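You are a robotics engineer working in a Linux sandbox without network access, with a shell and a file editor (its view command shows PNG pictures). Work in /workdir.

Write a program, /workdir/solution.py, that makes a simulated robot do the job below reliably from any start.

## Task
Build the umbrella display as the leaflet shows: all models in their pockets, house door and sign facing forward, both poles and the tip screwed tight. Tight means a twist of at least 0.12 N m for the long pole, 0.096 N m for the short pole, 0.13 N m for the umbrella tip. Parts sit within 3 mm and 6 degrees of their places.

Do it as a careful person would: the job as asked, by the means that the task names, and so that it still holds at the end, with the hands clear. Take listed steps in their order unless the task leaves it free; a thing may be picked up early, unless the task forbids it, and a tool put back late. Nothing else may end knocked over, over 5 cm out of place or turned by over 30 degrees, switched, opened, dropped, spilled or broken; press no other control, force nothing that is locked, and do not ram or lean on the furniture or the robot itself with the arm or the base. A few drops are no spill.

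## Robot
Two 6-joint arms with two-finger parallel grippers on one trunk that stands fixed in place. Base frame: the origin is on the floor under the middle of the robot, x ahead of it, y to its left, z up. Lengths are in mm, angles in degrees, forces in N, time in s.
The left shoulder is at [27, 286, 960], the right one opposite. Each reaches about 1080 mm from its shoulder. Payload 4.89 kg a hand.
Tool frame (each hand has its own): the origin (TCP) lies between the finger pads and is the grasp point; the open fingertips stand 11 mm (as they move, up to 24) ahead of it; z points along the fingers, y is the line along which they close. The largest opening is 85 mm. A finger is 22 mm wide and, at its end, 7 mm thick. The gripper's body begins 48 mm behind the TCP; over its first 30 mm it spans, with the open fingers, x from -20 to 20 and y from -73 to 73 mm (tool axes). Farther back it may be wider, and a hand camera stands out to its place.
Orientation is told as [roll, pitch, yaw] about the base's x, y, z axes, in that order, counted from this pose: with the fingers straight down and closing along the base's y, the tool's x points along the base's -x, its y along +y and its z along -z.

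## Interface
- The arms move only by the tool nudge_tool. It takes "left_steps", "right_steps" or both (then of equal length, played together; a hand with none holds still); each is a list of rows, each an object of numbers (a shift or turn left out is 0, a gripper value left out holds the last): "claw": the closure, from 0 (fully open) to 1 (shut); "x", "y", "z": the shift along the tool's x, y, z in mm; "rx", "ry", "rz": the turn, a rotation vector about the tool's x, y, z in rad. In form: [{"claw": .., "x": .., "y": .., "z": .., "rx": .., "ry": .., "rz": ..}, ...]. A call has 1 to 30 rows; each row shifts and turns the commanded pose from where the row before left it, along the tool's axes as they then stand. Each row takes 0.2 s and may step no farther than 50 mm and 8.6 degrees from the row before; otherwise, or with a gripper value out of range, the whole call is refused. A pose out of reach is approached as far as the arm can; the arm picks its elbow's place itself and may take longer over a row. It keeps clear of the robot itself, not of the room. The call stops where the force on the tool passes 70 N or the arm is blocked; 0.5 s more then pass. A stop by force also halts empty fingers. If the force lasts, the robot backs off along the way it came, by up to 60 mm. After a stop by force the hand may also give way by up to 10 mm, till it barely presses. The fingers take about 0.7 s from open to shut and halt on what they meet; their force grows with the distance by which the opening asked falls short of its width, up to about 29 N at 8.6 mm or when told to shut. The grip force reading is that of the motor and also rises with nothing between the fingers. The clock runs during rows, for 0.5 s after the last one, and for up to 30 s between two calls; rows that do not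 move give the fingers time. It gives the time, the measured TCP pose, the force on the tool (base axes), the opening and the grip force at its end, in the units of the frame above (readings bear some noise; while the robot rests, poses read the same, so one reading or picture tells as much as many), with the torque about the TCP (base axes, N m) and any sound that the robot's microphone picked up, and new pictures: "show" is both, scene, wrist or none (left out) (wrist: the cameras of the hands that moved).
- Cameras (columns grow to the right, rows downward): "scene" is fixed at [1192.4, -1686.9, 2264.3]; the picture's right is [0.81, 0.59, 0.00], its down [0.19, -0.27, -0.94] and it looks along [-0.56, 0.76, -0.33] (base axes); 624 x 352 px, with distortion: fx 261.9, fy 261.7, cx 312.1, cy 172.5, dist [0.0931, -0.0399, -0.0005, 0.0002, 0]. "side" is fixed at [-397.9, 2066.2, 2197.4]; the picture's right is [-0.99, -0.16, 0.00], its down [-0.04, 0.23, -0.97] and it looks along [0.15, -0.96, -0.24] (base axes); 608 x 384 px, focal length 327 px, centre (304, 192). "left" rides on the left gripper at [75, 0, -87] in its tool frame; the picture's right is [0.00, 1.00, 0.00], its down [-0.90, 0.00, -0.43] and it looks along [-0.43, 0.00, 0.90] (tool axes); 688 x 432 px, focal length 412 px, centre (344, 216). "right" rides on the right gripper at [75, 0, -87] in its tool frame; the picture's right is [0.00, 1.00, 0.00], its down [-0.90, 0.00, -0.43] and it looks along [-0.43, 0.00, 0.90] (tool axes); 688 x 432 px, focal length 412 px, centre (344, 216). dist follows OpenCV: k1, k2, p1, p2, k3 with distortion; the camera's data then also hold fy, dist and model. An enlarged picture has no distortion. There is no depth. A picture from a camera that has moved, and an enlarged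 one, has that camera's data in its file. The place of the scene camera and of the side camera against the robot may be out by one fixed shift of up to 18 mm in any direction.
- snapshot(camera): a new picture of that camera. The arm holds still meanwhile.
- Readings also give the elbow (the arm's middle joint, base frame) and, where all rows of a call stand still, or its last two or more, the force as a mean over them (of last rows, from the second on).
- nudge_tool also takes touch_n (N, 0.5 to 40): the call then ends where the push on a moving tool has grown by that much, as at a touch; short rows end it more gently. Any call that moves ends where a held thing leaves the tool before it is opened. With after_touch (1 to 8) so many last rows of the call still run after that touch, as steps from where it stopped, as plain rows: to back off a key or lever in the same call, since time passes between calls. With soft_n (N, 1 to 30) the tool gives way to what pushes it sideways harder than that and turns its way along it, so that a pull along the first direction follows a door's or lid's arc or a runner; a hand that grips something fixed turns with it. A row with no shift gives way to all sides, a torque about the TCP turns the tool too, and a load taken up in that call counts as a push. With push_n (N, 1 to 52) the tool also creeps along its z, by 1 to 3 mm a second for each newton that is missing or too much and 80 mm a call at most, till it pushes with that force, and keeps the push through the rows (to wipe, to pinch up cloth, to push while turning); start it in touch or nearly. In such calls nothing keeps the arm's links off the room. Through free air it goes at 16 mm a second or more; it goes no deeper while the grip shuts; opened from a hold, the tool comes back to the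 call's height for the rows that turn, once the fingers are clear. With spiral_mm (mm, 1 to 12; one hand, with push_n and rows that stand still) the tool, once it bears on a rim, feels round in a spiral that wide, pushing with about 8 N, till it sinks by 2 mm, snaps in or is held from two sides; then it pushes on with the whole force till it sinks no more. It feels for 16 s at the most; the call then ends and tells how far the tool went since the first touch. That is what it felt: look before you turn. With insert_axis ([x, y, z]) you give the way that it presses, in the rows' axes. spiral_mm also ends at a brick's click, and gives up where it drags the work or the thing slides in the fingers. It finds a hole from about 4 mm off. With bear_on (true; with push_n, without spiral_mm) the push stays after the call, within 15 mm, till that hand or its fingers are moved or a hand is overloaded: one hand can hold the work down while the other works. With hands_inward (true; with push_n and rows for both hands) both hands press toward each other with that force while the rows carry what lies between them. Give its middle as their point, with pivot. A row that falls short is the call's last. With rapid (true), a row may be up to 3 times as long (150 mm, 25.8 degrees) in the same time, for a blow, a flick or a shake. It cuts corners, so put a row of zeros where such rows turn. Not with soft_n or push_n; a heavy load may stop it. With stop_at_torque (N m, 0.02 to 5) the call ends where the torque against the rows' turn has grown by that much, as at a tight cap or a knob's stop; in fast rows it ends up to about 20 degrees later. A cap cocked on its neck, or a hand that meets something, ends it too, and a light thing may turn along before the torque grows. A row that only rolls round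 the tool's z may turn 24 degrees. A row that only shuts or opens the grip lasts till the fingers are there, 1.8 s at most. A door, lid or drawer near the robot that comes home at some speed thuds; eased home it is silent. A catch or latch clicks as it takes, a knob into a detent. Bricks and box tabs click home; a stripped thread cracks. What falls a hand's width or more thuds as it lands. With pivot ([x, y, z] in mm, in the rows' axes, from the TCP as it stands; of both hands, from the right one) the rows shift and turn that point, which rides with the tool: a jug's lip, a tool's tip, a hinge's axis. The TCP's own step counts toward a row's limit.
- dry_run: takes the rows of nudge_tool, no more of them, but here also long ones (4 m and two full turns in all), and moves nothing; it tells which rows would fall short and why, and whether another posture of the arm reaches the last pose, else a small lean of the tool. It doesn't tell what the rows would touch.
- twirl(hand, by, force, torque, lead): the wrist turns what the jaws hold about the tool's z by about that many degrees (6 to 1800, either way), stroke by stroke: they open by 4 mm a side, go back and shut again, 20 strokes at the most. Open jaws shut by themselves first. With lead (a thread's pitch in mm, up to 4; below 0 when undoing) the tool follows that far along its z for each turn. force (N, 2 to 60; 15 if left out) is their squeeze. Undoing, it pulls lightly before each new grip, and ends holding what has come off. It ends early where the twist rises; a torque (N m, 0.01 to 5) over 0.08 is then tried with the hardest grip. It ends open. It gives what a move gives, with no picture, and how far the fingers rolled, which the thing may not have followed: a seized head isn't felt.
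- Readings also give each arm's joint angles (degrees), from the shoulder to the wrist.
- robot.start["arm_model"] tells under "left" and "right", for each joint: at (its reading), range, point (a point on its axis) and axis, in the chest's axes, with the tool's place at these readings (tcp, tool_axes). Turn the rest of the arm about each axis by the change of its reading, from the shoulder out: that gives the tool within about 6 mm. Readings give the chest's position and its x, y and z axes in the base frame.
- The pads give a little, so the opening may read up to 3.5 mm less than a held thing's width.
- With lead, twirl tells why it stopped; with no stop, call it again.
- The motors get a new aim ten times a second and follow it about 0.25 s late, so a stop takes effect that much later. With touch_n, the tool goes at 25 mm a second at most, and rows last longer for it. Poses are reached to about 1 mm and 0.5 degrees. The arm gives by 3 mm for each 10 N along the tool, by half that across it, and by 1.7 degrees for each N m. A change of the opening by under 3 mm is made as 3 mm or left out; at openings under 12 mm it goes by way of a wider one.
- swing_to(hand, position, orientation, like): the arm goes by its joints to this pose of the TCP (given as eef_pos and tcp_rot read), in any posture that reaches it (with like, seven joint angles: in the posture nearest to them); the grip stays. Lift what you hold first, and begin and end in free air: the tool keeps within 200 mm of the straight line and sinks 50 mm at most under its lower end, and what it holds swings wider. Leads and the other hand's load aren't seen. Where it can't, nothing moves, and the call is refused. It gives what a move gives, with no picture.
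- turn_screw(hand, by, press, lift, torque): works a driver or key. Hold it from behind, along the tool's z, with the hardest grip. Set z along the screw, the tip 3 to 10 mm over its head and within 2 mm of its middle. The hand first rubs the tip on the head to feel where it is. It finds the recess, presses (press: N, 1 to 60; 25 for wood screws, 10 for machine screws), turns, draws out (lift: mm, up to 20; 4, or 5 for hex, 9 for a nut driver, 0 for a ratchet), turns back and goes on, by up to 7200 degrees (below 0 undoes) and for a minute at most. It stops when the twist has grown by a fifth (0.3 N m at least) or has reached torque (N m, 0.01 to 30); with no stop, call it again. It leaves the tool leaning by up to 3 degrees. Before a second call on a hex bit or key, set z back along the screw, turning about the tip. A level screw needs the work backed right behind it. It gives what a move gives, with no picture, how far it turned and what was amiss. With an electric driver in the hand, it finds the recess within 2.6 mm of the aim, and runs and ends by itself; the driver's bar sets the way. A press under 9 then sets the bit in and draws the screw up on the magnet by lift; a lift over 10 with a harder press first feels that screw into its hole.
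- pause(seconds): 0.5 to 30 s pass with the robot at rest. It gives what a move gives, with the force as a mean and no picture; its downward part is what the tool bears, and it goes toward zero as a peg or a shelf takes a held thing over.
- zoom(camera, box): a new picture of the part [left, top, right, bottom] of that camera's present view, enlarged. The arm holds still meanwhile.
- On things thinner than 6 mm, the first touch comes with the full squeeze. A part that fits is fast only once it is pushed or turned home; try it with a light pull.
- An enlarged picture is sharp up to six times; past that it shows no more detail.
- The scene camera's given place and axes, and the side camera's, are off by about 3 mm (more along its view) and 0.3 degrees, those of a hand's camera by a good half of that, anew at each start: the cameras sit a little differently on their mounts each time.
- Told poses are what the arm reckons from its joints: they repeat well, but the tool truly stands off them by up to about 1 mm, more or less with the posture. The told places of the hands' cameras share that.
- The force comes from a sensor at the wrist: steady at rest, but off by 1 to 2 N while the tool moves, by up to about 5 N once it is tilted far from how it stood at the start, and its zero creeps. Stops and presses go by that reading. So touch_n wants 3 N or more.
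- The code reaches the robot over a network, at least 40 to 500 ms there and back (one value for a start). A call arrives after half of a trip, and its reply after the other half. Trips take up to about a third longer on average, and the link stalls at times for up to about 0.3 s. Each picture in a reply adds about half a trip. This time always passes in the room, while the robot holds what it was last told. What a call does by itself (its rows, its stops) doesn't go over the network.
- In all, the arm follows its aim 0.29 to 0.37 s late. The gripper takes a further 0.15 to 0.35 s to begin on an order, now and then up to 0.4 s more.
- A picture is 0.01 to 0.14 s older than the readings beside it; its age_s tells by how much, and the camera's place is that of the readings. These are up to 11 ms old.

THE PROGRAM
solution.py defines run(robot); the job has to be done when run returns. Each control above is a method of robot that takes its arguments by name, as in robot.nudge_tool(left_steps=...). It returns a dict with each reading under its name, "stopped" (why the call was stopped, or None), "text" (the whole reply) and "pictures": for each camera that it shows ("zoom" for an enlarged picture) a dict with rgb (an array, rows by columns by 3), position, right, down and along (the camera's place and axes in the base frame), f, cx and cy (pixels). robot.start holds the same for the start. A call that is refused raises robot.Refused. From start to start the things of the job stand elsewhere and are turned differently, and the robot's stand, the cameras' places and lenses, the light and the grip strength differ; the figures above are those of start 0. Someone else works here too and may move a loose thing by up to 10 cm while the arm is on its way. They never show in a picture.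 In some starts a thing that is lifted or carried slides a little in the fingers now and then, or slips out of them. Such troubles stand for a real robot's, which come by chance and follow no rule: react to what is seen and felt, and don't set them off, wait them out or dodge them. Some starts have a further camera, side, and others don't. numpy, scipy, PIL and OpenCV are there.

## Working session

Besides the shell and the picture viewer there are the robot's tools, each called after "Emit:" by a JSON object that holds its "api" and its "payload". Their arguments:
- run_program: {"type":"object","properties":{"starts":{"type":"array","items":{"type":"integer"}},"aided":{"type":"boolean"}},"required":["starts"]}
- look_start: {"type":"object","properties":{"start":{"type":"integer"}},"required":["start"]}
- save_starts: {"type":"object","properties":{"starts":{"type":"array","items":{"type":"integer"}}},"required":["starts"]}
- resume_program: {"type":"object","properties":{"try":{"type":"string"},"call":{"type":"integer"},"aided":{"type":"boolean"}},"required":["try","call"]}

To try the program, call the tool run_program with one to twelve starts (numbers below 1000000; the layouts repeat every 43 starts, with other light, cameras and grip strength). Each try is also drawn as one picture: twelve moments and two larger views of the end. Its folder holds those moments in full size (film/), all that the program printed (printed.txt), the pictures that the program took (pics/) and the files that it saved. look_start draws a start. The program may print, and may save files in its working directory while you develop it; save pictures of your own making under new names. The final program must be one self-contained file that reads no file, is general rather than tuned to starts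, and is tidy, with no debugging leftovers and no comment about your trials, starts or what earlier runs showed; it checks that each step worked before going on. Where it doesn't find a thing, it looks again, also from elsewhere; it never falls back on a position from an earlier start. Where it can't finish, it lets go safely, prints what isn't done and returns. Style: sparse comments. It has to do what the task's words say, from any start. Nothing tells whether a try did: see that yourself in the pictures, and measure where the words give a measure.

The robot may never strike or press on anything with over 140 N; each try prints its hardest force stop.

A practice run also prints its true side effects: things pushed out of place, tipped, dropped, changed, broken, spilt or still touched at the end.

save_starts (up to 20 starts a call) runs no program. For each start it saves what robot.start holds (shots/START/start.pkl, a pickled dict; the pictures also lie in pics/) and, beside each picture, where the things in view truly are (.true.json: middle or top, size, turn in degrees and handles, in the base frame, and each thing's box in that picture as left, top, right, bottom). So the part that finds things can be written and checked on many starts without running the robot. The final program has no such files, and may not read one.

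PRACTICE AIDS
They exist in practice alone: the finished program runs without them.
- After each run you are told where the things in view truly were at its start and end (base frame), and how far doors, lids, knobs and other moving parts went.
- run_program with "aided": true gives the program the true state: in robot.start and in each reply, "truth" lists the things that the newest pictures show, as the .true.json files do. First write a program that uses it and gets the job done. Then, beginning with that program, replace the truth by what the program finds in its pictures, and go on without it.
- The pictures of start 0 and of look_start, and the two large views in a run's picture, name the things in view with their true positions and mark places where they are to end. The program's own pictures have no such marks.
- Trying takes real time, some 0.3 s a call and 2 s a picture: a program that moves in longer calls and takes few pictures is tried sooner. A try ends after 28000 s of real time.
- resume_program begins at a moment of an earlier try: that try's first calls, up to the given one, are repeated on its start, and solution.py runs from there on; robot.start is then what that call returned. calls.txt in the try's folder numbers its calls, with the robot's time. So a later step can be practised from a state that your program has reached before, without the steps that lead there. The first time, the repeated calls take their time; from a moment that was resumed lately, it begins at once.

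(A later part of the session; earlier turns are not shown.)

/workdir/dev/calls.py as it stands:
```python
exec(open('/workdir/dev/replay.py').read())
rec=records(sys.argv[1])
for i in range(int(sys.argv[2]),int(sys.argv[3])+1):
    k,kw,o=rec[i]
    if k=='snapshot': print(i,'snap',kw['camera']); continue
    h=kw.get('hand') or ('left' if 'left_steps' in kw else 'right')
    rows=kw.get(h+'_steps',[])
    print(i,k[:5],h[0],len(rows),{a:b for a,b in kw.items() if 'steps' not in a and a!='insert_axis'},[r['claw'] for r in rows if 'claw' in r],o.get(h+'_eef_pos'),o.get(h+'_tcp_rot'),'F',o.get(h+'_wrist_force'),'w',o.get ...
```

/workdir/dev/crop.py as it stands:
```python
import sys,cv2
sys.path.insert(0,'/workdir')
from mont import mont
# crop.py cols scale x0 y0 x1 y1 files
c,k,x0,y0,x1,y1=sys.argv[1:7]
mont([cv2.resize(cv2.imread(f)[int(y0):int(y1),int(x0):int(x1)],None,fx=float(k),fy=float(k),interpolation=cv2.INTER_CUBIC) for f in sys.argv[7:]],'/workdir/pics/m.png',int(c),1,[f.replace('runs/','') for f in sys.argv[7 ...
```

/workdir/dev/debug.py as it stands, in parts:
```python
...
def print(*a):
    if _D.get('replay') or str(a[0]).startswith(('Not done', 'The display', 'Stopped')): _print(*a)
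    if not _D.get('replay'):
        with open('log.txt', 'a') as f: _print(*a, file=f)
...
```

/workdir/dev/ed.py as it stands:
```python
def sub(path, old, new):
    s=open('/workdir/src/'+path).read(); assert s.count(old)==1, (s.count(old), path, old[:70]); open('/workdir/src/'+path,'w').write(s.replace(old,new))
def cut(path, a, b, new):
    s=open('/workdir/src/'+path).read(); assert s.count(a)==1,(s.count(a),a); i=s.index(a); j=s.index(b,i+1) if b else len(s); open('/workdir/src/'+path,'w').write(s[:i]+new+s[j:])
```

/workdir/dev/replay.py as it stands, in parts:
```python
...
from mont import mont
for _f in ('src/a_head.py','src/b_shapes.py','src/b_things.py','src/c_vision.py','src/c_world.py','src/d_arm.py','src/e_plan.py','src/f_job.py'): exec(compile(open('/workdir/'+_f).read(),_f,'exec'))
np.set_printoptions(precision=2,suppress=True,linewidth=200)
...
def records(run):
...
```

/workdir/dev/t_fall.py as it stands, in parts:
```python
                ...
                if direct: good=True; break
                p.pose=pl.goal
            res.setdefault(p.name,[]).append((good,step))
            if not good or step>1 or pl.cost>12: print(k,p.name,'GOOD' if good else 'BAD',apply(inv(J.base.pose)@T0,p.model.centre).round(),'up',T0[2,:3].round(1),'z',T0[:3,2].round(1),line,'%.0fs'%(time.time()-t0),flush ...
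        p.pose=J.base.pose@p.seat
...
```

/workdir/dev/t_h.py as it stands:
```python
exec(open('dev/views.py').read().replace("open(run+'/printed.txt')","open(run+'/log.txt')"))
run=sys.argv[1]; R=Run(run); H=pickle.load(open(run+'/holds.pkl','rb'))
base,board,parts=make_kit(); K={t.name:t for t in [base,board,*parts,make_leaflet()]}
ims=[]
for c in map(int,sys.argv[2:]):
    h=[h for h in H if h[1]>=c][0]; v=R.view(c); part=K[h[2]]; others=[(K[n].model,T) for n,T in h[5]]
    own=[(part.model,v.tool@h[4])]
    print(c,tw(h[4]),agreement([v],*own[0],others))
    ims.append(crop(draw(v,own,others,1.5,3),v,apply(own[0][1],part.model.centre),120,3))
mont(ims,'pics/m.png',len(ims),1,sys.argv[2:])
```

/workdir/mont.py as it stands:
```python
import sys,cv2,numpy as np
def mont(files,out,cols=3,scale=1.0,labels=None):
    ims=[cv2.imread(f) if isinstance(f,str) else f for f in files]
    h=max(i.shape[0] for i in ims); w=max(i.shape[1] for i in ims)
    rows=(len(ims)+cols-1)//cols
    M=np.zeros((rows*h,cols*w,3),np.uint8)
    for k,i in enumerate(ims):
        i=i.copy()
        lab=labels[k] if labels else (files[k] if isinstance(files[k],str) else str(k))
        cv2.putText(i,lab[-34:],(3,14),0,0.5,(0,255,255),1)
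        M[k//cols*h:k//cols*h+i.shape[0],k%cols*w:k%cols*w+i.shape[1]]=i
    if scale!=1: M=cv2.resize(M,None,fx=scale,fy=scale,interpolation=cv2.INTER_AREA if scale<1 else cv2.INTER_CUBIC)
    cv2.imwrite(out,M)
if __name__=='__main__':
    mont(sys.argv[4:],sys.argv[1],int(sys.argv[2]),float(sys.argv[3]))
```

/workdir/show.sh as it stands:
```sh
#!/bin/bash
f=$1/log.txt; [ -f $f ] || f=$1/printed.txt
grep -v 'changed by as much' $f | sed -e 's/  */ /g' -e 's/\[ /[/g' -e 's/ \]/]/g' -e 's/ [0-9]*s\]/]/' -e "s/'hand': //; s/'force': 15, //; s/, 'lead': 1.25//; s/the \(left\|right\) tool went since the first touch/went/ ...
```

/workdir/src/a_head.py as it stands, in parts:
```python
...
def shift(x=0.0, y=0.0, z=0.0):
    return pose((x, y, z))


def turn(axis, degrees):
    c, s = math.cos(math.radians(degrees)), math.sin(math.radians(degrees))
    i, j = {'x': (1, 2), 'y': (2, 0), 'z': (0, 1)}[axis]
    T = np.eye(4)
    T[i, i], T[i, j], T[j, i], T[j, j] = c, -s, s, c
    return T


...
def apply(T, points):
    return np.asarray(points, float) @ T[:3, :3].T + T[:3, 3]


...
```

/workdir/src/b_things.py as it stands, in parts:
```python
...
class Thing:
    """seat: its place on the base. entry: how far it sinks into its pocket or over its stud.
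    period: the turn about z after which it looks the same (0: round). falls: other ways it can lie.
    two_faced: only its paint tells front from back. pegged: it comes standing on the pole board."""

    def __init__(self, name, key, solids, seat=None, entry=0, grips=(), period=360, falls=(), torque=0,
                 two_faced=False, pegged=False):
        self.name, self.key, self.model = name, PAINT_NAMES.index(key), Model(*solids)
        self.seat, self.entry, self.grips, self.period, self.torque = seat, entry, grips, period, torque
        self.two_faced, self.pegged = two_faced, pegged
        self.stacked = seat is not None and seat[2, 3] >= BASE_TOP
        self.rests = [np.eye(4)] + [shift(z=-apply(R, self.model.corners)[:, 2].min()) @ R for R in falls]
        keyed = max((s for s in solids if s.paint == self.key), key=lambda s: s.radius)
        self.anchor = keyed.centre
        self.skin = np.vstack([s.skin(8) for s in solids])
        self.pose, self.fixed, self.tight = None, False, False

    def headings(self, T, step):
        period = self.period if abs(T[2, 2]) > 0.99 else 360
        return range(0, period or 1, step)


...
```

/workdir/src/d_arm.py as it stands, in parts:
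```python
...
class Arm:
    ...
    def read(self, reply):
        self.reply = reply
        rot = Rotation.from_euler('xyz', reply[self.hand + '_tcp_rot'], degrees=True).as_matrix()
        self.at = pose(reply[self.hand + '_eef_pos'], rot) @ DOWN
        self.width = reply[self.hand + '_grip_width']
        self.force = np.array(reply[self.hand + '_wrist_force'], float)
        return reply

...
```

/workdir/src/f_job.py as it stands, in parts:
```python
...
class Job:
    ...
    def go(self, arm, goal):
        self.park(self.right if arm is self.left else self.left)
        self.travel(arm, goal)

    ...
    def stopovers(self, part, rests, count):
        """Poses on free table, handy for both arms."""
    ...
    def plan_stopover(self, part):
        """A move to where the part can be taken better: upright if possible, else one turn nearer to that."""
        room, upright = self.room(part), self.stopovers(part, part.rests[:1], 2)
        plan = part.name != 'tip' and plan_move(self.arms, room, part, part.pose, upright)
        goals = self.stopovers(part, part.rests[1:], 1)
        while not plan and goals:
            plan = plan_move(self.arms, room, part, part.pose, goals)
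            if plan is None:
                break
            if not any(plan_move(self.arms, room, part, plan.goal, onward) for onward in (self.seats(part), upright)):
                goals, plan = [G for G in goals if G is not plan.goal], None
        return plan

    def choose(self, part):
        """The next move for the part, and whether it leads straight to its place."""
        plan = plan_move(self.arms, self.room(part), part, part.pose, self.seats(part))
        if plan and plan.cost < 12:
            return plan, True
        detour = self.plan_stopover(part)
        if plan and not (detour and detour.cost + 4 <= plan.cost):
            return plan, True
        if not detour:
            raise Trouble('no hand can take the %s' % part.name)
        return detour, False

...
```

```bash
cd /workdir; python - <<'E'
exec(open('dev/ed.py').read())
sub('b_things.py','''        self.rests = [np.eye(4)] + [shift(z=-apply(R, self.model.corners)[:, 2].min()) @ R for R in falls]
''','''        self.rests = [np.eye(4)] + [self.on_table(R) for R in falls]
        squat = abs(solids[0].corners[:, :2]).max(0).min() > 0.8 * self.model.centre[2]
        self.rocks = [self.on_table(turn(axis, a)) for axis in 'xy' for a in (28, -28) if squat and falls]
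''')
sub('b_things.py','''    def headings(self''','''    def on_table(self, R):
        return shift(z=-apply(R, self.model.corners)[:, 2].min()) @ R

    def headings(self''')
sub('b_things.py','''pegged: it comes standing on the pole board."""''','''pegged: it comes standing on the pole board.
    rocks: tilted poses from which it drops upright when let go."""''')
sub('f_job.py','self.stopovers(part, part.rests[:1], 2)','self.stopovers(part, part.rests[:1] + part.rocks, 2)')
sub('f_job.py','if plan and not (detour and detour.cost + 4 <= plan.cost):','if plan and not (detour and detour.cost + 3 <= plan.cost):')
sub('f_job.py','if plan and plan.cost < 12:','if plan and plan.cost < (6 if part.rocks else 12):')
E
sed -i 's/                p.pose=pl.goal/                p.pose=pl.goal\n                if 0.8<p.pose[2,2]<0.95: p.pose=shift(*p.pose[:2,3],TABLE)@turn("z",heading(p.pose))/; s/or step>1 or pl.cost>12/or step>1 or pl.cost>12 or "60" in line/' dev/t_fall.py
(timeout 560 python dev/t_fall.py 40 'house' 'boat'  > /tmp/f1.txt 2>&1 &) ; timeout 560 python dev/t_fall.py 40 'foot ring' car > /tmp/f2.txt 2>&1; sleep 60; cat /tmp/f1.txt /tmp/f2.txt
```

```text
2 house GOOD [ 113. -158.   18.] up [-0.6  0.  -0.8] z [-0.1  0.6 -0.8] STAGE L60/55(12.1) L0/0(0.5)  1s
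3 boat GOOD [25. -2. 34.] up [ 0.  0. -1.] z [ 0. -0. -1.] STAGE L30/46(9.9) STAGE L29/47(10.8) L0/0(0.3)  15s
4 house GOOD [-95.  46.  38.] up [-0.6  0.  -0.8] z [ 0.2 -0.6 -0.8] STAGE L60/55(12.4) L0/0(0.4)  1s
5 boat GOOD [137. -46.  14.] up [ 0.  0. -1.] z [-0. -0. -1.] STAGE L45/31(10.8) STAGE R44/32(11.7) L0/0(0.4)  14s
7 house BAD [  26. -142.   21.] up [-1.   0.  -0.1] z [-0.4 -0.9 -0.1] NONE 3s
10 boat GOOD [166. -69.  14.] up [ 0.  0. -1.] z [-0. -0. -1.] STAGE L30/46(10.0) STAGE R44/32(11.8) L0/0(0.4)  19s
12 boat GOOD [ 200. -200.   14.] up [ 0.  0. -1.] z [-0.  0. -1.] STAGE L30/46(10.0) STAGE L44/32(10.1) L0/0(0.3)  16s
13 boat GOOD [ 229. -127.   14.] up [ 0.  0. -1.] z [-0. -0. -1.] STAGE L30/46(10.2) STAGE L44/32(10.1) L0/0(0.2)  15s
14 boat GOOD [133. 116.  12.] up [-1.   0.  -0.2] z [ 1.   0.1 -0.2] STAGE L1/1(6.9) STAGE L29/47(10.6) L0/0(0.3)  3s
15 house GOOD [180. -98.  20.] up [ 0.   1.  -0.1] z [ 0.3  0.9 -0.1] STAGE L7/7(5.0) STAGE R7/62(10.0) L0/0(0.7)  1s
23 house GOOD [200. 208.  18.] up [ 0.6  0.  -0.8] z [-0.6 -0.1 -0.8] STAGE L45/3(8.9) STAGE L20/47(3.3) L0/0(0.5)  3s
25 boat GOOD [ 96. -46.  34.] up [ 0.  0. -1.] z [ 0.  0. -1.] STAGE L30/46(10.0) STAGE L44/32(10.1) L0/0(0.3)  16s
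26 boat GOOD [ 75. -26.  34.] up [ 0.  0. -1.] z [-0.  0. -1.] STAGE L45/31(10.1) STAGE L44/32(10.1) L0/0(0.3)  13s
27 house GOOD [ 97. -61.  38.] up [-0.6  0.  -0.8] z [-0.4 -0.5 -0.8] STAGE L60/55(12.5) L0/0(0.4)  1s
28 house BAD [128. -54.  20.] up [ 0.  -1.  -0.1] z [-1.  -0.1 -0.1] NONE 1s
28 boat GOOD [54. 80. 34.] up [ 0.  0. -1.] z [-0. -0. -1.] STAGE L30/46(9.8) STAGE L44/32(10.1) L0/0(0.2)  15s
32 boat GOOD [34.  3. 34.] up [ 0.  0. -1.] z [-0. -0. -1.] STAGE L30/46(9.9) STAGE L44/32(10.1) L0/0(0.3)  15s
33 house GOOD [ 65. -82.  38.] up [-0.6  0.  -0.8] z [-0.5 -0.4 -0.8] STAGE L60/55(12.2) L0/0(0.4)  1s
37 house GOOD [-11. -81.  38.] up [-0.6  0.  -0.8] z [ 0.  -0.6 -0.8] STAGE L60/55(12.5) L0/0(0.4)  1s
37 boat GOOD [ -4. -25.  34.] up [ 0.  0. -1.] z [-0.  0. -1.] STAGE L30/46(11.1) STAGE R44/32(11.7) L0/0(0.2)  14s
house 31 ok 29 steps [ 7 22  2]
boat 31 ok 31 steps [ 4 16 11]
5 car GOOD [ 113. -205.   15.] up [ 0.  0. -1.] z [-0.  0. -1.] STAGE L45/36(10.5) STAGE L39/32(9.5) L0/0(0.7)  16s
7 car GOOD [116. -90.  15.] up [ 0.  0. -1.] z [-0. -0. -1.] STAGE L45/36(10.5) STAGE L39/32(9.5) L0/0(0.7)  12s
14 car GOOD [  33. -149.   15.] up [ 0.  0. -1.] z [-0.  0. -1.] STAGE L45/36(10.2) STAGE L39/32(9.5) L0/0(0.7)  13s
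18 car GOOD [ 177. -108.   15.] up [ 0.  0. -1.] z [-0.  0. -1.] STAGE L45/36(10.3) STAGE L39/32(9.6) L0/0(0.7)  13s
25 foot ring GOOD [   7. -113.   15.] up [-1.  0.  0.] z [0.8 0.6 0. ] STAGE L15/15(2.1) STAGE L30/32(2.7) L0/0(0.9)  7s
30 car GOOD [-35. -40.  35.] up [ 0.  0. -1.] z [ 0.  0. -1.] STAGE L45/36(10.6) STAGE L39/32(9.6) L0/0(0.7)  12s
32 car GOOD [   0. -142.   14.] up [ 0.  -1.  -0.2] z [ 0.3  0.9 -0.2] STAGE L6/6(8.2) STAGE L39/32(9.6) L0/0(0.7)  5s
34 car GOOD [ -77. -137.   15.] up [ 0.  0. -1.] z [-0.  0. -1.] STAGE L45/36(10.5) STAGE L39/32(9.6) L0/0(0.7)  13s
car 31 ok 31 steps [ 4 20  7]
foot ring 31 ok 31 steps [18 12  1]
```

```bash
cd /workdir; cat > dev/t_drag.py <<'E'
exec(open('dev/replay.py').read())
for run in sys.argv[1:]:
    R=records(run); line=run[5:]+': '; last={}
    seen=False
    for i,(k,kw,o) in enumerate(R):
        if k=='twirl': line+=' | T%.2f %s '%(kw['torque'],o.get('fingers rolled'))
        T={t['name']:t for t in o.get('truth',[])}
        c=T.get('umbrella canopy')
        if c and c['centre'][2]>870 and c['centre'][2]<882:
            s='%d'%((c['yaw']+90+90)%180-90)
            if s!=last.get('c'): line+=' c[%d]%s'%(i,s); last['c']=s
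            for n in('short pole','long pole','display base'):
                if n in T and T[n]['yaw']!=last.get(n): last[n]=T[n]['yaw']; line+=' %s%d'%(n[0],last[n])
    print(line)
E
python dev/t_drag.py runs/02*
```

```text
020_start0:  | T0.22 1020.0  | T0.22 449.0  | T0.21 1020.0  | T0.21 418.0  c[388]-5 s-104 l-92 d-90 c[420]-6 c[453]2 | T0.20 1020.0  | T0.20 424.0  c[509]-1 s-108 l-95
020_start1:  | T0.22 1020.0  | T0.22 443.0  | T0.21 1020.0  | T0.21 417.0  c[416]1 s-95 l-51 d-90 l-50 s-94 | T0.20 1020.0  | T0.20 504.0  c[559]0 s-95 l-51
020_start2:  | T0.22 1020.0  | T0.22 439.0  | T0.21 1020.0  | T0.21 417.0  c[350]-42 d-135 s-109 l-126
020_start3:  | T0.22 1020.0  | T0.22 443.0  | T0.21 1020.0  | T0.21 412.0  c[382]2 d-90 s-96 | T0.20 1020.0  | T0.20 438.0  c[441]-2
021_start1:  | T0.22 1020.0  | T0.22 439.0  | T0.21 1020.0  | T0.21 413.0  c[376]2 s-49 l-96 d-90 | T0.20 1020.0  | T0.20 420.0  c[563]-2 s-53 l-99
021_start2:  | T0.22 1020.0  | T0.22 444.0  | T0.21 1020.0  | T0.21 418.0  c[358]-41 d-135 s-115 c[360]-43 s-114 s-115 s-114 | T0.20 1020.0  | T0.20 452.0  c[431]-45
021_start4:  | T0.22 1020.0  | T0.22 410.0  | T0.21 1020.0  | T0.21 415.0  c[352]2 s-84 l-130 d-90 | T0.20 1020.0  | T0.20 410.0  c[511]0 s-87 l-131
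021_start5: 
021_start6:  | T0.22 1020.0  | T0.22 439.0  | T0.21 1020.0  | T0.21 460.0  c[383]1 s-120 l-113 d-90 c[385]2 l-112 | T0.20 1020.0  | T0.20 409.0  c[489]-2 s-124 l-116
021_start7:  | T0.22 1020.0  | T0.22 423.0  | T0.21 1020.0  | T0.21 416.0  c[385]2 s-37 l-61 d-90 | T0.20 1020.0  | T0.20 411.0  c[457]-5 s-43 l-64
```

```bash
cd /workdir; for s in 1 2 4 6 7; do echo "#### $s"; ./show.sh runs/021_start$s | grep -v 'find[12] 0.[5-9].* l \|hold stayed 0.[6-9].* same\|took\|INSTALLED\| short -\|review' ; done
```

```text
#### 1
[29] calibrated left [-0.67 0.63 -5.12 0.05 0.1 0.] [770.31 154.83 740.41 -0.01 -0.01 -89.94]
[29] survey []
[29] == house
[33] plan house left cost 0.6 grip 1 34 open 49 lean 0/0 goal [802.59 209.47 755.47]
[64] == boat
[69] plan boat left cost 0.2 grip 0 16 open 31 lean 0/0 goal [804.41 102.18 755.44]
[83] stopped: stopped in row 13 (left hand): the held thing left the tool; the commanded pose is now the measured one [811.3, 101.5, 828.7] [0.0, 0.5, 0.0]
boat: stopped in row 13 (left hand): the held thing left the tool; the commanded pose is now the measured one
[89] plan boat left cost 0.5 grip 0 16 open 31 lean 17/0 goal [804.07 102.82 755.04]
[119] == sign
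[123] plan sign left cost 0.6 grip 1 14 open 29 lean 0/0 goal [700.3 154.89 755.13]
 short 1.0 [0.4 -0.4 -0.4]
[154] == car
[159] plan car left cost 1.4 grip 1 26 open 41 lean 0/0 goal [744.52 154.84 755.07]
[190] == foot ring
[194] plan foot ring left cost 1.0 grip None 30 open 45 lean 0/0 goal [790.35 154.92 760.33]
 short 9.6 [0.2 -0.8 1.7]
 short 9.6 [0.2 -0.1 1.6]
[219] {'spiral_mm': 2} [('went', [-0.3, -0.6, -10.1])] [789.8, 154.7, 786.1]
[226] == long pole
[231] plan long pole left cost 0.5 grip None 16 open 31 lean 15/15 goal [790.12 154.66 775.54]
 wiggle [5. 3.3]
[275] twirl {'left', 'by': 1020, 'torque': 0.22} [('fingers rolled', 1020.0)] [790.2, 155.1, 841.7]
[276] twirl {'left', 'by': 1020, 'torque': 0.22} TIGHT [('fingers rolled', 439.0)] [790.3, 155.3, 840.9]
[283] == short pole
[288] plan short pole left cost 0.6 grip None 16 open 31 lean 15/15 goal [790.22 155.31 845.3]
 short 0.8 True [-0.2 0.7 0.7]
 wiggle [4.2 4.8]
[332] twirl {'left', 'by': 1020, 'torque': 0.21} [('fingers rolled', 1020.0)] [789.3, 155.0, 897.0]
[333] twirl {'left', 'by': 1020, 'torque': 0.21} TIGHT [('fingers rolled', 413.0)] [790.5, 154.8, 895.5]
[347] == house
[347] == boat
[347] == sign
[347] == car
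[347] == foot ring
[347] == long pole
[347] == short pole
[347] == canopy
[351] plan canopy left cost 0.5 grip None 26 open 41 lean 0/0 goal [790.81 155.21 851.87]
[371] hold stayed 0.26 [0.0, -0.5, 7.8, 0.6] q 0.97 est-true [0.7 -0.5 -1.6] tilt 1/0 off [-0.9 -0.1 34.6]
 short 1.3 [-0.3 -0.3 1.4]
[384] == tip
[388] plan tip left cost 1.0 grip None 17.6 open 26.6 lean 0/0 goal [567.02 68.49 748.8]
[412] plan tip left cost 7.5 grip None 17.6 open 32.6 lean 45/45 goal [790.16 155.2 913.25]
[426] stopped: stopped in row 5 (left hand): the held thing left the tool; the commanded pose is now the measured one [586.0, 53.3, 895.4] [0.8, -0.7, -1.0]
tip: stopped in row 5 (left hand): the held thing left the tool; the commanded pose is now the measured one
tip: no hand can take the tip
tip: no hand can take the tip
tip: no hand can take the tip
tip: no hand can take the tip
[454] plan tip left cost 16.2 grip 2 30 open 35 lean 15/15 goal [587.49 73.98 748.8]
tip: the fingers met something on the way to the tip
tip: no hand can take the tip
tip: no hand can take the tip
tip: no hand can take the tip
tip: no hand can take the tip
tip: no hand can take the tip
[490] plan tip left cost 16.2 grip 2 30 open 35 lean 16/15 goal [587.49 73.98 748.8]
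[505] hold stayed 0.57 same q 0.91 est-true [0.2 -0.4 -0.7] tilt 90/92 off [81. -205.5 -135.]
[514] plan tip left cost 7.7 grip None 17.6 open 32.6 lean 30/60 goal [792.14 155.8 913.57]
 wiggle [3.8 2.4]
[562] twirl {'left', 'by': 1020, 'torque': 0.2} [('fingers rolled', 1020.0)] [790.1, 156.1, 936.2]
[563] twirl {'left', 'by': 1020, 'torque': 0.2} TIGHT [('fingers rolled', 420.0)] [789.7, 155.5, 935.0]
The display is built.
#### 2
[29] calibrated left [-1.15 1.19 -0.7 0.09 0.14 -0.17] [689.61 -45.44 740.46 -0.01 0.03 -134.55]
[29] survey []
[29] == house
[34] plan house left cost 0.7 grip 1 34 open 49 lean 0/0 goal [750.23 -29.34 755.45]
[64] == boat
[69] plan boat left cost 0.3 grip 0 16 open 31 lean 0/0 goal [676.86 -106.83 755.67]
 short 3.4 [0.2 -1.4 -0.4]
[103] == sign
[107] plan sign left cost 0.4 grip 1 14 open 29 lean 0/0 goal [641.91 2.8 755.57]
[125] hold stayed 1.00 same q 0.86 est-true [0.3 0.3 -0.2] tilt 0/0 off [0.3 0.2 11.1]
 short 2.2 [0.2 0.3 -0.3]
[139] == car
[143] plan car left cost 0.7 grip 1 26 open 41 lean 0/0 goal [673.3 -27.47 755.2]
[173] == foot ring
[177] plan foot ring left cost 0.9 grip None 30 open 45 lean 0/0 goal [704.08 -59.46 760.49]
[207] == long pole
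[211] plan long pole left cost 0.0 grip None 16 open 31 lean 0/0 goal [701.81 -58.06 775.56]
 short 0.1 True [-0.7 0.5 0.9]
 wiggle [4.3 5.3]
[256] twirl {'left', 'by': 1020, 'torque': 0.22} [('fingers rolled', 1020.0)] [703.7, -60.2, 843.8]
[257] twirl {'left', 'by': 1020, 'torque': 0.22} TIGHT [('fingers rolled', 444.0)] [704.0, -60.1, 842.8]
[264] == short pole
[269] plan short pole left cost 0.1 grip None 16 open 31 lean 0/0 goal [702.58 -58.31 845.95]
 short 0.5 True [0.8 0.3 0.5]
 wiggle [3.4 5.9]
[313] twirl {'left', 'by': 1020, 'torque': 0.21} [('fingers rolled', 1020.0)] [703.6, -60.4, 899.3]
[314] twirl {'left', 'by': 1020, 'torque': 0.21} TIGHT [('fingers rolled', 418.0)] [703.4, -60.3, 898.1]
[328] == house
[328] == boat
[328] == sign
[328] == car
[328] == foot ring
[328] == long pole
[328] == short pole
[328] == canopy
[332] plan canopy left cost 0.2 grip None 26 open 41 lean 0/0 goal [704.22 -62.02 851.37]
 short 19.2 [0.4 0.1 1.7]
 short 19.0 [0.1 0. 1.6]
[358] {'spiral_mm': 2} [('went', [-0.6, 0.7, -18.1])] [703.2, -60.1, 921.6]
 short 1.1 [0.4 -0.1 1.8]
[359] hold stayed 0.37 [0.1, -0.0, -2.2, 0.4] q 0.98 est-true [-0.6 0.1 -1.6] tilt 0/0 off [-0.3 -0.8 1.5]
[367] == tip
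[371] plan tip left cost 7.7 grip None 17.6 open 32.6 lean 30/60 goal [703.85 -59.83 912.79]
 short 2.3 True [-0.1 -0.2 1.9]
 wiggle [0.4 0.4]
 wiggle [3.3 3.6]
[430] twirl {'left', 'by': 1020, 'torque': 0.2} [('fingers rolled', 1020.0)] [703.2, -60.2, 936.4]
[431] twirl {'left', 'by': 1020, 'torque': 0.2} TIGHT [('fingers rolled', 452.0)] [703.5, -60.4, 935.9]
The display is built.
#### 4
[29] calibrated left [-1.83 -0.27 -0.04 -0.05 -0.02 -0.01] [720.45 155.04 740.62 -0. 0.05 -89.9]
[29] survey []
[29] == house
[33] plan house left cost 0.5 grip 1 34 open 49 lean 0/0 goal [752.27 209.09 755.63]
[48] hold stayed 0.03 [0.2, 0.1, -0.1, 1.9] q 0.97 est-true [-0.2 0.5 -1.6] tilt 1/1 off [-1. -0.8 24.7]
[63] == boat
[67] plan boat left cost 0.3 grip 0 16 open 31 lean 0/0 goal [754.08 102.43 755.7]
 short 0.2 [-0.4 0.4 -0.5]
[97] == sign
[101] plan sign left cost 0.6 grip 1 14 open 29 lean 0/0 goal [651.9 154.59 755.39]
[117] hold stayed 1.00 same q 0.91 est-true [-0.1 -0. -0.9] tilt 0/0 off [-0.7 2. 27.1]
[132] == car
[136] plan car left cost 0.8 grip 1 26 open 41 lean 0/0 goal [695.66 154.89 755.19]
 short 4.7 [-1.9 -0.7 1.]
[169] == foot ring
[173] plan foot ring left cost 1.0 grip None 30 open 45 lean 0/0 goal [740.83 155.06 760.84]
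 short 9.6 [-0.2 0. 0.4]
 short 9.6 [-0.3 -0.1 0.8]
[198] {'spiral_mm': 2} [('went', [-0.9, 0.0, -10.2])] [739.7, 155.1, 787.0]
[205] == long pole
[209] plan long pole left cost 0.6 grip None 16 open 31 lean 15/15 goal [740.57 154.78 775.78]
 short 0.3 True [-1.4 1.1 -0.6]
 wiggle [4.9 5.3]
[253] twirl {'left', 'by': 1020, 'torque': 0.22} [('fingers rolled', 1020.0)] [740.6, 154.5, 842.7]
[254] twirl {'left', 'by': 1020, 'torque': 0.22} TIGHT [('fingers rolled', 410.0)] [740.0, 154.7, 841.1]
[261] == short pole
[265] plan short pole left cost 0.0 grip None 16 open 31 lean 0/0 goal [740.6 155.08 845.39]
[280] hold stayed 0.14 same q 0.57 est-true [0.2 0.1 -2.3] tilt 0/0 off [-0.5 0.2 30.4]
[283] hold stayed 0.16 same q 0.61 est-true [-0.1 0.2 -2.4] tilt 0/0 off [-0.6 -0.6 16.4]
 short 1.9 True [-0.3 -0.8 -0.8]
 wiggle [5.9 2.6]
[309] twirl {'left', 'by': 1020, 'torque': 0.21} [('fingers rolled', 1020.0)] [740.9, 154.9, 898.4]
[310] twirl {'left', 'by': 1020, 'torque': 0.21} TIGHT [('fingers rolled', 415.0)] [740.5, 154.8, 897.4]
[324] == house
[324] == boat
[324] == sign
[324] == car
[324] == foot ring
[324] == long pole
[324] == short pole
[324] == canopy
[328] plan canopy left cost 0.2 grip None 26 open 41 lean 0/0 goal [740.91 154.74 852.26]
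 short 1.0 [-0.6 0.5 1.5]
[360] == tip
[364] plan tip left cost 1.6 grip None 17.6 open 32.6 lean 15/15 goal [740.78 155.36 912.82]
 short 2.6 True [0.7 0.3 1.]
 wiggle [0.5 1.]
 short 3.1 True [-0.5 0.2 0.8]
 wiggle [0.3 0.8]
 short 3.3 True [-0.3 -0.4 0.7]
 wiggle [0. -0.2]
 short 3.4 True [-0.5 -0.1 1.]
 wiggle [0.3 -0.4]
 short 3.3 True [-0.2 0.1 0.4]
 wiggle [0.5 -0.5]
 short 3.4 True [0.4 0. 0.9]
 wiggle [-0.3 0.4]
 short 3.4 True [0.3 0.3 0.8]
 wiggle [0. 0.4]
tip: the tip does not go in
[469] plan tip left cost 0.3 grip None 17.6 open 32.6 lean 0/0 goal [741.19 154.23 914.13]
[484] hold stayed 0.10 [0.0, 2.6, 0.0, 3.2] q 0.51 est-true [-1. -0.7 0.1] tilt 3/0 off [-1. -1.1 27.9]
 wiggle [3.1 3.6]
[510] twirl {'left', 'by': 1020, 'torque': 0.2} [('fingers rolled', 1020.0)] [741.1, 154.7, 938.1]
[511] twirl {'left', 'by': 1020, 'torque': 0.2} TIGHT [('fingers rolled', 410.0)] [740.9, 154.4, 937.2]
The display is built.
#### 6
[29] calibrated left [-1.64 2.12 -3.23 0.05 0.02 0.07] [770.27 204.1 740.74 -0.04 -0.04 -90.14]
[29] survey []
[29] == house
[33] plan house left cost 0.4 grip 1 34 open 49 lean 0/0 goal [802.89 257.56 755.93]
[63] == boat
[67] plan boat left cost 0.3 grip 0 16 open 31 lean 0/0 goal [805.63 151.62 755.2]
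 short 3.9 [0.3 0.9 0.5]
 short 2.9 [0.1 0.5 -0.3]
 short 5.6 [-0.8 0.2 1.]
 short 4.3 [-1.3 0.1 0.2]
 short 3.2 [1.3 0.2 -0.4]
[118] == sign
[122] plan sign left cost 0.6 grip 1 14 open 29 lean 0/0 goal [700.44 204.72 755.28]
[138] hold stayed 0.23 [-0.2, 0.0, -0.3, 5.4] q 0.93 est-true [-0.2 0.1 -4.] tilt 0/1 off [-0.4 -0.4 19.7]
 short 1.4 [0.8 0.5 0.7]
[155] == car
[159] plan car left cost 1.3 grip 1 26 open 41 lean 0/0 goal [744.8 204.46 755.13]
[190] == foot ring
[194] plan foot ring left cost 1.0 grip None 30 open 45 lean 0/0 goal [790.03 204.08 760.53]
[224] == long pole
[228] plan long pole left cost 0.1 grip None 16 open 31 lean 0/0 goal [790.73 205.13 774.97]
 short 0.4 True [-0.4 -0.7 -0.3]
 wiggle [4.8 2.5]
[273] twirl {'left', 'by': 1020, 'torque': 0.22} [('fingers rolled', 1020.0)] [790.2, 205.1, 843.8]
[274] twirl {'left', 'by': 1020, 'torque': 0.22} TIGHT [('fingers rolled', 439.0)] [790.1, 205.5, 843.1]
[281] == short pole
[285] plan short pole left cost 0.1 grip None 16 open 31 lean 0/0 goal [790.2 204.62 845.42]
 short 0.9 True [0.2 1.7 1.]
 wiggle [3.6 5.]
[330] twirl {'left', 'by': 1020, 'torque': 0.21} [('fingers rolled', 1020.0)] [790.4, 205.2, 898.1]
[331] twirl {'left', 'by': 1020, 'torque': 0.21} TIGHT [('fingers rolled', 460.0)] [790.7, 205.4, 897.7]
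[344] == house
[344] == boat
[344] == sign
[344] == car
[344] == foot ring
[344] == long pole
[344] == short pole
[344] == canopy
[348] plan canopy left cost 0.3 grip None 26 open 41 lean 0/0 goal [790.01 203.82 851.79]
 short 27.6 [0.8 0.6 1.1]
 short 27.6 [0.7 0.7 1.6]
 short 18.7 [-0.2 1.1 1.8]
 short 18.7 [-0.2 0.7 2.4]
[383] {'spiral_mm': 2} [('went', [0.7, 1.0, -18.1])] [791.6, 204.7, 920.7]
 short 0.4 [-0.7 -0.1 2.3]
[392] == tip
[396] plan tip left cost 11.9 grip 2 30 open 39 lean 15/15 goal [596.49 103.98 748.8]
[412] hold stayed 0.21 [0.4, -0.0, 0.8, 2.7] q 0.97 est-true [-2. -0.8 1.8] tilt 90/91 off [102.9 -193.2 -137.7]
[421] plan tip left cost 7.2 grip None 17.6 open 32.6 lean 41/45 goal [789.38 205.81 913.69]
 short 4.2 True [0.2 -0.3 1.5]
 wiggle [0.2 -0.1]
 short 4.6 True [1. 0.2 1.2]
 wiggle [0.2 0.7]
 short 0.6 True [0.2 0.5 0.8]
 wiggle [4.6 3.3]
[488] twirl {'left', 'by': 1020, 'torque': 0.2} [('fingers rolled', 1020.0)] [790.7, 205.4, 938.5]
[489] twirl {'left', 'by': 1020, 'torque': 0.2} TIGHT [('fingers rolled', 409.0)] [790.5, 205.4, 936.7]
The display is built.
#### 7
[29] calibrated left [0.8 0.37 3. 0.17 -0.03 0.09] [769.7 104.45 740.01 0.02 -0.04 -90.28]
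[29] survey []
[29] == house
[33] plan house left cost 0.5 grip 1 34 open 49 lean 0/0 goal [802.65 158.14 755.5]
[63] == boat
[67] plan boat left cost 0.1 grip 0 16 open 31 lean 0/0 goal [802.96 51.97 755.22]
[82] hold stayed 0.08 [0.0, 1.7, -0.2, 2.2] q 0.55 est-true [1. 0.2 -0.6] tilt 2/1 off [1.5 0.5 24.7]
 short 2.1 [-0.6 -0.2 -0.2]
 short 0.3 [-0.6 -0.3 2.4]
[102] == sign
[107] plan sign left cost 0.6 grip 1 14 open 29 lean 0/0 goal [700.53 104.04 755.21]
[137] == car
[141] plan car left cost 1.4 grip 1 26 open 41 lean 0/0 goal [744.92 104.69 754.89]
[158] hold stayed 0.06 [0.1, 0.5, -0.3, 1.2] q 0.55 est-true [0. -0.4 -2.5] tilt 1/1 off [-0.4 1.4 25.2]
 short 0.7 [-0.2 0.4 0.]
[173] == foot ring
[177] plan foot ring left cost 0.9 grip None 30 open 45 lean 0/0 goal [789.54 104.39 760.24]
[207] == long pole
[210] find1 0.83 r [903.6 -177.3 750.3] off [303.9 -20. 0.2 0.] err [-1.4 -3.3 0.8] yaw 0 tilt 0/0
[212] find2 0.46 r [907.9 -178.1 753.7] off [306.1 -16.6 0.5 0.] err [3.2 -4.1 4.2] yaw 0 tilt 1/0
[212] find1 0.82 r [908.8 -175.5 749.9] off [304.1 -20.5 0.1 0.] err [3.7 -1.5 0.4] yaw 0 tilt 0/0
[214] find2 0.43 r [908.8 -175.5 749.9] off [304.1 -20.5 0.1 0.] err [3.7 -1.5 0.4] yaw 0 tilt 0/0
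[214] find1 0.80 r [903.2 -172.8 749.8] off [299.5 -20.6 0.2 0.] err [-1.9 1.2 0.3] yaw 0 tilt 0/0
[217] find2 0.48 r [904.4 -170.2 754.2] off [297.5 -16.2 0.5 0.] err [-0.9 3.8 4.7] yaw 0 tilt 0/0
[230] calibrated right [2.14 0.32 0.83 0.06 0.12 0.1] [770.93 104.39 739.89 -0.06 0.07 -90.1]
[232] find1 0.78 r [905.4 -174.7 749.9] off [301.6 -19.8 0.2 0.] err [0.4 -0.5 0.4] yaw 0 tilt 0/0
[234] find2 0.79 r [905.5 -174.9 750.3] off [301.8 -19.4 0.3 0.] err [0.5 -0.7 0.8] yaw 0 tilt 0/0
[234] plan long pole right cost 2.0 grip None 16 open 31 lean 15/15 goal [790.98 104.36 774.86]
 short 0.4 True [0.7 0.8 -0.2]
 wiggle [5.1 2.9]
[279] twirl {'left', 'by': 1020, 'torque': 0.22} [('fingers rolled', 1020.0)] [789.8, 104.6, 843.2]
[280] twirl {'left', 'by': 1020, 'torque': 0.22} TIGHT [('fingers rolled', 423.0)] [789.9, 104.7, 841.3]
[287] == short pole
[292] plan short pole right cost 2.1 grip None 16 open 31 lean 15/15 goal [789.36 104.56 845.36]
 short 0.5 True [-0.6 -0.3 -0.1]
 wiggle [4.1 4.]
[340] twirl {'left', 'by': 1020, 'torque': 0.21} [('fingers rolled', 1020.0)] [790.3, 104.5, 897.8]
[341] twirl {'left', 'by': 1020, 'torque': 0.21} TIGHT [('fingers rolled', 416.0)] [790.2, 104.5, 896.8]
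[355] == house
[355] == boat
[355] == sign
[355] == car
[355] == foot ring
[355] == long pole
[355] == short pole
[355] == canopy
[359] plan canopy left cost 0.3 grip None 26 open 41 lean 0/0 goal [788.64 103.75 851.6]
 short 18.5 [0.3 -0.3 1.9]
 short 18.5 [0.1 -0.3 1.8]
[385] {'spiral_mm': 2} [('went', [-0.5, 1.1, -18.0])] [790.6, 105.4, 920.9]
 short 0.6 [0.7 0. 2.5]
[393] == tip
[397] plan tip left cost 8.7 grip None 17.6 open 32.6 lean 15/75 goal [789.92 104.38 912.56]
 short 2.6 True [1.3 -0.1 1.1]
 wiggle [1.5 1.9]
 wiggle [2. 5.7]
[456] twirl {'left', 'by': 1020, 'torque': 0.2} [('fingers rolled', 1020.0)] [790.5, 104.5, 936.3]
[457] twirl {'left', 'by': 1020, 'torque': 0.2} TIGHT [('fingers rolled', 411.0)] [790.3, 104.2, 935.6]
The display is built.
```

```bash
cd /workdir; ./show.sh runs/021_start6 | sed -n '/== boat/,/INSTALLED boat/p' | head -30;  ./show.sh runs/021_start1 | sed -n '/== tip/,/INSTALLED tip/p' | cut -c1-130; python dev/crop.py 2 1 0 0 688 432 runs/021_start1/o{453,460}.jpg runs/021_start6/o{085,091}.jpg 2>&1 | tail -1; ls runs/021_start1/o4[45]* runs/021_start1/o46* runs/021_start6/o0[89]*
```

```text
[63] == boat
[65] find1 0.87 l [580.9 117.8 740.8] off [225.5 -14.9 0.1 105.4] err [-0.1 -1.2 1.4] yaw 0 tilt 0/0
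[67] find2 0.79 l [581.1 117.7 741.3] off [227.1 -13.8 0.4 105.] err [-0. -1.2 1.8] yaw 0 tilt 0/0
[67] plan boat left cost 0.3 grip 0 16 open 31 lean 0/0 goal [805.63 151.62 755.2]
[80] took boat width 16.1
[82] hold stayed 0.79 same q 0.52 est-true [0.6 0.3 -1.5] tilt 0/0 off [1.2 1.4 26.1]
[85] hold stayed 0.78 same q 0.48 est-true [1.2 -0.1 -2.] tilt 0/0 off [0.4 -0.2 11.4]
 short 3.9 [0.3 0.9 0.5]
 short 2.9 [0.1 0.5 -0.3]
[94] hold stayed 0.82 same q 0.66 est-true [1.3 0.3 -2.2] tilt 0/0 off [0.3 1.8 11.8]
 short 5.6 [-0.8 0.2 1.]
 short 4.3 [-1.3 0.1 0.2]
[105] hold stayed 0.76 same q 0.63 est-true [0.6 0.2 -1.6] tilt 0/0 off [-0.5 -1.5 12.2]
 short 3.2 [1.3 0.2 -0.4]
 short -0.3 [0.5 0.6 1.5]
[116] find1 0.67 l [803.5 151.9 755.6] off [0.7 -0.1 0.2 0.5] err [-0.5 -1.1 2.1] yaw -1 tilt 0/0
[118] find2 0.75 l [803.8 152.4 756.5] off [0.2 1.2 0.2 0.] err [-0.2 -0.6 3.1] yaw -0 tilt 0/0
[118] INSTALLED boat cpu 43
[344] == boat
[344] INSTALLED boat cpu 82
[384] == tip
[386] find1 0.86 l [697.5 18.4 748.8] off [166.3 -159.1 90. 0.] err [0. -0.3 -0.2] yaw 0 tilt 90/90
[388] find2 0.80 l [697.3 18.4 749.] off [165.5 -159.1 90.2 0.] err [-0.2 -0.4 -0.] yaw 0 tilt 90/90
[388] plan tip left cost 1.0 grip None 17.6 open 26.6 lean 0/0 goal [567.02 68.49 748.8]
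[401] took tip width 18.0
[403] hold stayed 0.89 same q 0.77 est-true [-0.6 -0.3 0.] tilt 90/90 off [86.5 -225.2 -134.]
[410] find1 0.85 l [565.2 65.3 748.4] off [242.4 -159.7 89.9 0.] err [0.2 -0.2 -0.6] yaw 0 tilt 90/88
[412] find2 0.87 l [564.9 65.2 748.9] off [242.7 -159.2 88.5 0.] err [-0.2 -0.3 0.2] yaw 0 tilt 89/88
[412] plan tip left cost 7.5 grip None 17.6 open 32.6 lean 45/45 goal [790.16 155.2 913.25]
[425] took tip width 17.5
[426] stopped: stopped in row 5 (left hand): the held thing left the tool; the commanded pose is now the measured one [586.0, 53.3
tip: stopped in row 5 (left hand): the held thing left the tool; the commanded pose is now the measured one
[430] find1 0.72 l [674.2 145.3 748.6] off [116.5 -159.5 89.5 0.] err [1.5 0.5 -0.2] yaw 0 tilt 90/86
[432] find1 0.66 l [673.1 145.1 748.7] off [119. -158.8 89.9 0.] err [0.7 0.4 -0.3] yaw 0 tilt 90/86
[434] find2 0.71 l [673.2 144.6 748.9] off [118.1 -159.5 87. 0.] err [0.5 -0.1 0.7] yaw 0 tilt 87/86
tip: no hand can take the tip
[437] find1 0.87 l [675. 144.3 743.6] off [117.1 -164.5 82.1 0.] err [2.2 -0.4 -3.4] yaw 0 tilt 82/86
[439] find2 0.67 l [672.7 144.6 747.6] off [117.7 -161.1 84.4 0.] err [0.3 -0.1 0.1] yaw 0 tilt 84/86
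tip: no hand can take the tip
[442] find1 0.65 l [673.4 145.2 748.7] off [118.8 -158.7 89.9 0.] err [0.8 0.4 -0.3] yaw 0 tilt 90/86
[444] find2 0.68 l [672.7 144.5 747.5] off [119.2 -160.4 84.4 0.] err [0.3 -0.2 0.] yaw 0 tilt 84/86
tip: no hand can take the tip
[447] find1 0.86 l [673.7 144.4 747.3] off [118.6 -160.6 84.4 0.] err [1. -0.3 -0.3] yaw 0 tilt 84/86
[449] find2 0.65 l [673.7 144.4 748.] off [116.9 -160.6 85.2 0.] err [0.7 -0.4 0.3] yaw 0 tilt 85/86
tip: no hand can take the tip
[452] find1 0.66 l [673.3 145. 748.6] off [119. -158.8 90. 0.] err [0.9 0.2 -0.4] yaw 0 tilt 90/86
[454] find2 0.74 l [673.4 144.6 748.1] off [118.5 -160. 86.4 0.] err [0.6 -0.2 0.] yaw 0 tilt 86/86
[454] plan tip left cost 16.2 grip 2 30 open 35 lean 15/15 goal [587.49 73.98 748.8]
tip: the fingers met something on the way to the tip
[463] find1 0.74 l [673.4 145.4 748.6] off [118.3 -159.5 90.1 0.] err [0.9 0.7 -0.4] yaw 0 tilt 90/86
[465] find2 0.71 l [673.5 145.4 748.3] off [117. -160.4 90. 0.] err [1. 0.7 -0.7] yaw 0 tilt 90/86
tip: no hand can take the tip
[468] find1 0.62 l [673.4 145.3 748.2] off [118.9 -159.2 89.9 0.] err [0.9 0.6 -0.8] yaw 0 tilt 90/86
[470] find2 0.67 l [672.9 144.5 748.5] off [118.1 -159.8 85.6 0.] err [0.2 -0.3 0.7] yaw 0 tilt 86/86
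tip: no hand can take the tip
[473] find1 0.91 l [674.7 144.6 745.3] off [117.6 -162.7 84.8 0.] err [2. -0.2 -2.3] yaw 0 tilt 85/86
[475] find2 0.72 l [673.1 144.9 748.2] off [117.1 -160.4 86.8 0.] err [0.6 0.1 0.1] yaw 0 tilt 87/86
tip: no hand can take the tip
[478] find1 0.65 l [673.4 145. 748.7] off [118.6 -159. 89.9 0.] err [0.9 0.3 -0.3] yaw 0 tilt 90/86
[480] find2 0.69 l [673.5 144.5 747.7] off [118.9 -160.2 84.6 0.] err [0.6 -0.3 0.1] yaw 0 tilt 85/86
tip: no hand can take the tip
[483] find1 0.92 l [676.4 144. 742.1] off [115.7 -165.9 82.3 0.] err [3.3 -0.7 -4.8] yaw 0 tilt 82/86
[485] find2 0.70 l [673.5 144.6 748.1] off [116.9 -160.6 86.7 0.] err [0.6 -0.2 -0.1] yaw 0 tilt 87/86
tip: no hand can take the tip
[488] find1 0.67 l [673.3 145. 748.7] off [118.7 -158.8 89.9 0.] err [0.7 0.2 -0.3] yaw 0 tilt 90/86
[490] find2 0.69 l [673.5 144.4 748.3] off [118.4 -159.8 85.3 0.] err [0.4 -0.4 0.6] yaw 0 tilt 85/86
[490] plan tip left cost 16.2 grip 2 30 open 35 lean 16/15 goal [587.49 73.98 748.8]
[503] took tip width 30.0
[505] hold stayed 0.57 same q 0.91 est-true [0.2 -0.4 -0.7] tilt 90/92 off [81. -205.5 -135.]
[512] find1 0.93 l [588.6 75.5 748.5] off [218.7 -160.2 90. 0.] err [0.6 0.3 -0.5] yaw 0 tilt 90/86
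[514] find2 0.86 l [588.3 75.6 748.8] off [218.9 -160. 89.2 0.] err [0.4 0.3 -0.] yaw 0 tilt 89/86
[514] plan tip left cost 7.7 grip None 17.6 open 32.6 lean 30/60 goal [792.14 155.8 913.57]
[528] took tip width 18.0
[531] hold stayed 0.87 same q 0.35 est-true [0.6 -0.1 -0.1] tilt 0/2 off [1. 3.2 32.1]
[534] hold stayed 0.88 same q 0.31 est-true [0.4 0.3 0.4] tilt 0/2 off [-0.4 0.1 16.]
 short -1.4 True [0.3 0.1 0.8]
 wiggle [3.8 2.4]
[549] find1 0.66 l [790.1 155.3 913.3] off [0.8 5. 0.2 0.] err [0.1 -0.7 0.3] yaw 0 tilt 0/0
[551] find2 0.68 l [790.3 155.3 912.7] off [0.4 4.3 0.6 0.] err [0.3 -0.6 -0.4] yaw 0 tilt 1/0
[562] twirl {'left', 'by': 1020, 'torque': 0.2} [('fingers rolled', 1020.0)] [790.1, 156.1, 936.2]
[563] twirl {'left', 'by': 1020, 'torque': 0.2} TIGHT [('fingers rolled', 420.0)] [789.7, 155.5, 935.0]
[568] find1 0.63 l [790.3 155.6 908.2] off [0.3 0.3 0.2 0.] err [0.3 -0.5 0.2] yaw 0 tilt 0/0
[570] find2 0.61 l [790.3 155.6 908.9] off [0.4 1. 2.1 0.] err [-0.2 -0.5 0.9] yaw 0 tilt 2/0
[570] INSTALLED tip cpu 197
TypeError: 'NoneType' object is not subscriptable
runs/021_start1/o442.jpg
runs/021_start1/o444.jpg
runs/021_start1/o447.jpg
runs/021_start1/o449.jpg
runs/021_start1/o452.jpg
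runs/021_start1/o454.jpg
runs/021_start1/o457.jpg
runs/021_start1/o463.jpg
runs/021_start1/o465.jpg
runs/021_start1/o468.jpg
runs/021_start6/o082.jpg
runs/021_start6/o085.jpg
runs/021_start6/o094.jpg
```

```bash
cd /workdir; python dev/crop.py 2 1 0 0 688 432 runs/021_start1/o{454,457}.jpg runs/021_start6/o{085,094}.jpg; cp pics/m.png pics/m2.png; python dev/t_h.py runs/021_start6 79 85 94; python dev/calls.py runs/021_start6 85 112
```

```text
79 [   6.34    0.17   46.7  -127.16  127.21   -0.25] (np.float64(0.6297119617251695), np.float64(0.8621745788667687))
85 [   6.34    0.17   46.7  -127.16  127.21   -0.25] (np.float64(0.4783339775193911), np.float64(0.8591117917304747))
94 [   6.34    0.17   46.7  -127.16  127.21   -0.25] (np.float64(0.6596744071542191), np.float64(0.8591117917304747))
85 snap left
86 nudge l 2 {} [] [810.2, 151.9, 811.0] [-0.1, 0.1, -0.3] F [0.4, -0.1, -0.1] w 16.1  
87 nudge l 2 {} [] [810.9, 152.6, 810.9] [0.1, 0.6, 0.2] F [0.5, 0.0, 0.3] w 16.1  
88 nudge l 2 {} [] [810.7, 152.8, 810.9] [-0.5, 0.2, -0.3] F [0.2, 0.1, 0.7] w 16.1  
89 nudge l 2 {} [] [810.3, 151.7, 810.9] [-0.1, 0.1, -0.3] F [0.1, -0.1, 0.5] w 16.1  
90 nudge l 13 {'touch_n': 4} [] [810.7, 152.2, 806.6] [0.0, 0.1, -0.3] F [0.4, 0.8, 1.0] w 16.1 stopped in row 7 (left hand): the force on the tool changed by as much as was asked; the c 
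91 nudge l 8 {'touch_n': 9} [] [810.2, 152.2, 805.6] [0.0, 0.1, -0.3] F [0.2, 0.4, 0.2] w 16.1 stopped in row 6 (left hand): the force on the tool changed by as much as was asked; the c 
92 nudge l 4 {} [] [810.0, 151.7, 814.5] [-0.1, 0.1, -0.3] F [0.0, -0.4, 0.0] w 16.1  
93 nudge l 2 {'touch_n': 5} [] [812.2, 152.2, 814.3] [-0.1, 0.1, 0.2] F [0.2, -0.6, 0.2] w 16.1  
94 snap left
95 nudge l 2 {} [] [812.4, 152.5, 811.1] [-0.5, 0.2, -0.3] F [0.2, -0.9, 1.2] w 16.1  
96 nudge l 2 {} [] [811.4, 152.7, 810.1] [-0.1, 0.1, -0.3] F [-0.1, -0.1, 0.3] w 16.1  
97 nudge l 2 {} [] [812.2, 152.5, 809.9] [-0.1, 0.1, -0.3] F [0.3, -0.1, 0.2] w 16.1  
98 nudge l 2 {} [] [812.5, 152.4, 810.7] [0.1, 0.6, 0.2] F [0.0, -0.5, 0.2] w 16.1  
99 nudge l 13 {'touch_n': 4} [] [811.8, 152.2, 808.1] [0.0, 0.6, 0.1] F [-0.8, -0.3, 1.2] w 16.1 stopped in row 6 (left hand): the force on the tool changed by as much as was asked; the c 
100 nudge l 9 {'touch_n': 9} [] [810.9, 152.0, 806.5] [0.1, 0.8, 0.1] F [-3.2, 0.0, 1.9] w 16.1 stopped in row 7 (left hand): the force on the tool changed by as much as was asked; the c 
101 nudge l 2 {} [] [811.1, 152.4, 806.7] [-0.1, 0.6, 0.0] F [-3.7, -0.6, 1.4] w 16.1  
102 nudge l 2 {} [] [810.9, 152.4, 806.8] [0.0, 0.3, 0.1] F [-1.3, -0.4, 0.4] w 16.1  
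103 nudge l 4 {} [] [811.1, 152.4, 813.0] [0.0, 0.3, 0.1] F [0.3, -0.5, -0.3] w 16.1  
104 nudge l 2 {'touch_n': 5} [] [809.0, 153.0, 814.7] [0.0, 0.3, 0.1] F [-0.1, 0.1, -0.3] w 16.1  
105 snap left
106 nudge l 2 {} [] [808.9, 152.2, 810.6] [0.0, 0.3, -0.4] F [0.1, -0.2, 0.0] w 16.1  
107 nudge l 2 {} [] [808.9, 152.3, 810.6] [-0.7, -0.1, -0.4] F [0.2, -0.3, -0.1] w 16.1  
108 nudge l 2 {} [] [808.1, 153.3, 810.5] [0.0, 0.3, 0.1] F [0.4, -0.3, -0.3] w 16.1  
109 nudge l 2 {} [] [808.8, 152.0, 810.7] [0.0, 0.3, -0.4] F [0.1, -0.2, -0.3] w 16.1  
110 nudge l 13 {'touch_n': 4} [] [809.6, 152.3, 805.7] [0.0, 0.2, -0.3] F [1.4, 0.0, -0.7] w 16.1 stopped in row 7 (left hand): the force on the tool changed by as much as was asked; the c 
111 nudge l 7 {'touch_n': 9} [] [809.6, 152.8, 802.2] [0.0, 0.2, -0.3] F [0.6, 0.4, 1.2] w 16.1 stopped in row 7 (left hand): the force on the tool changed by as much as was asked; the c 
112 nudge l 1 {} [0.74] [809.6, 152.8, 802.2] [0.0, 0.2, -0.3] F [0.3, -0.6, 0.5] w 22.0  
```

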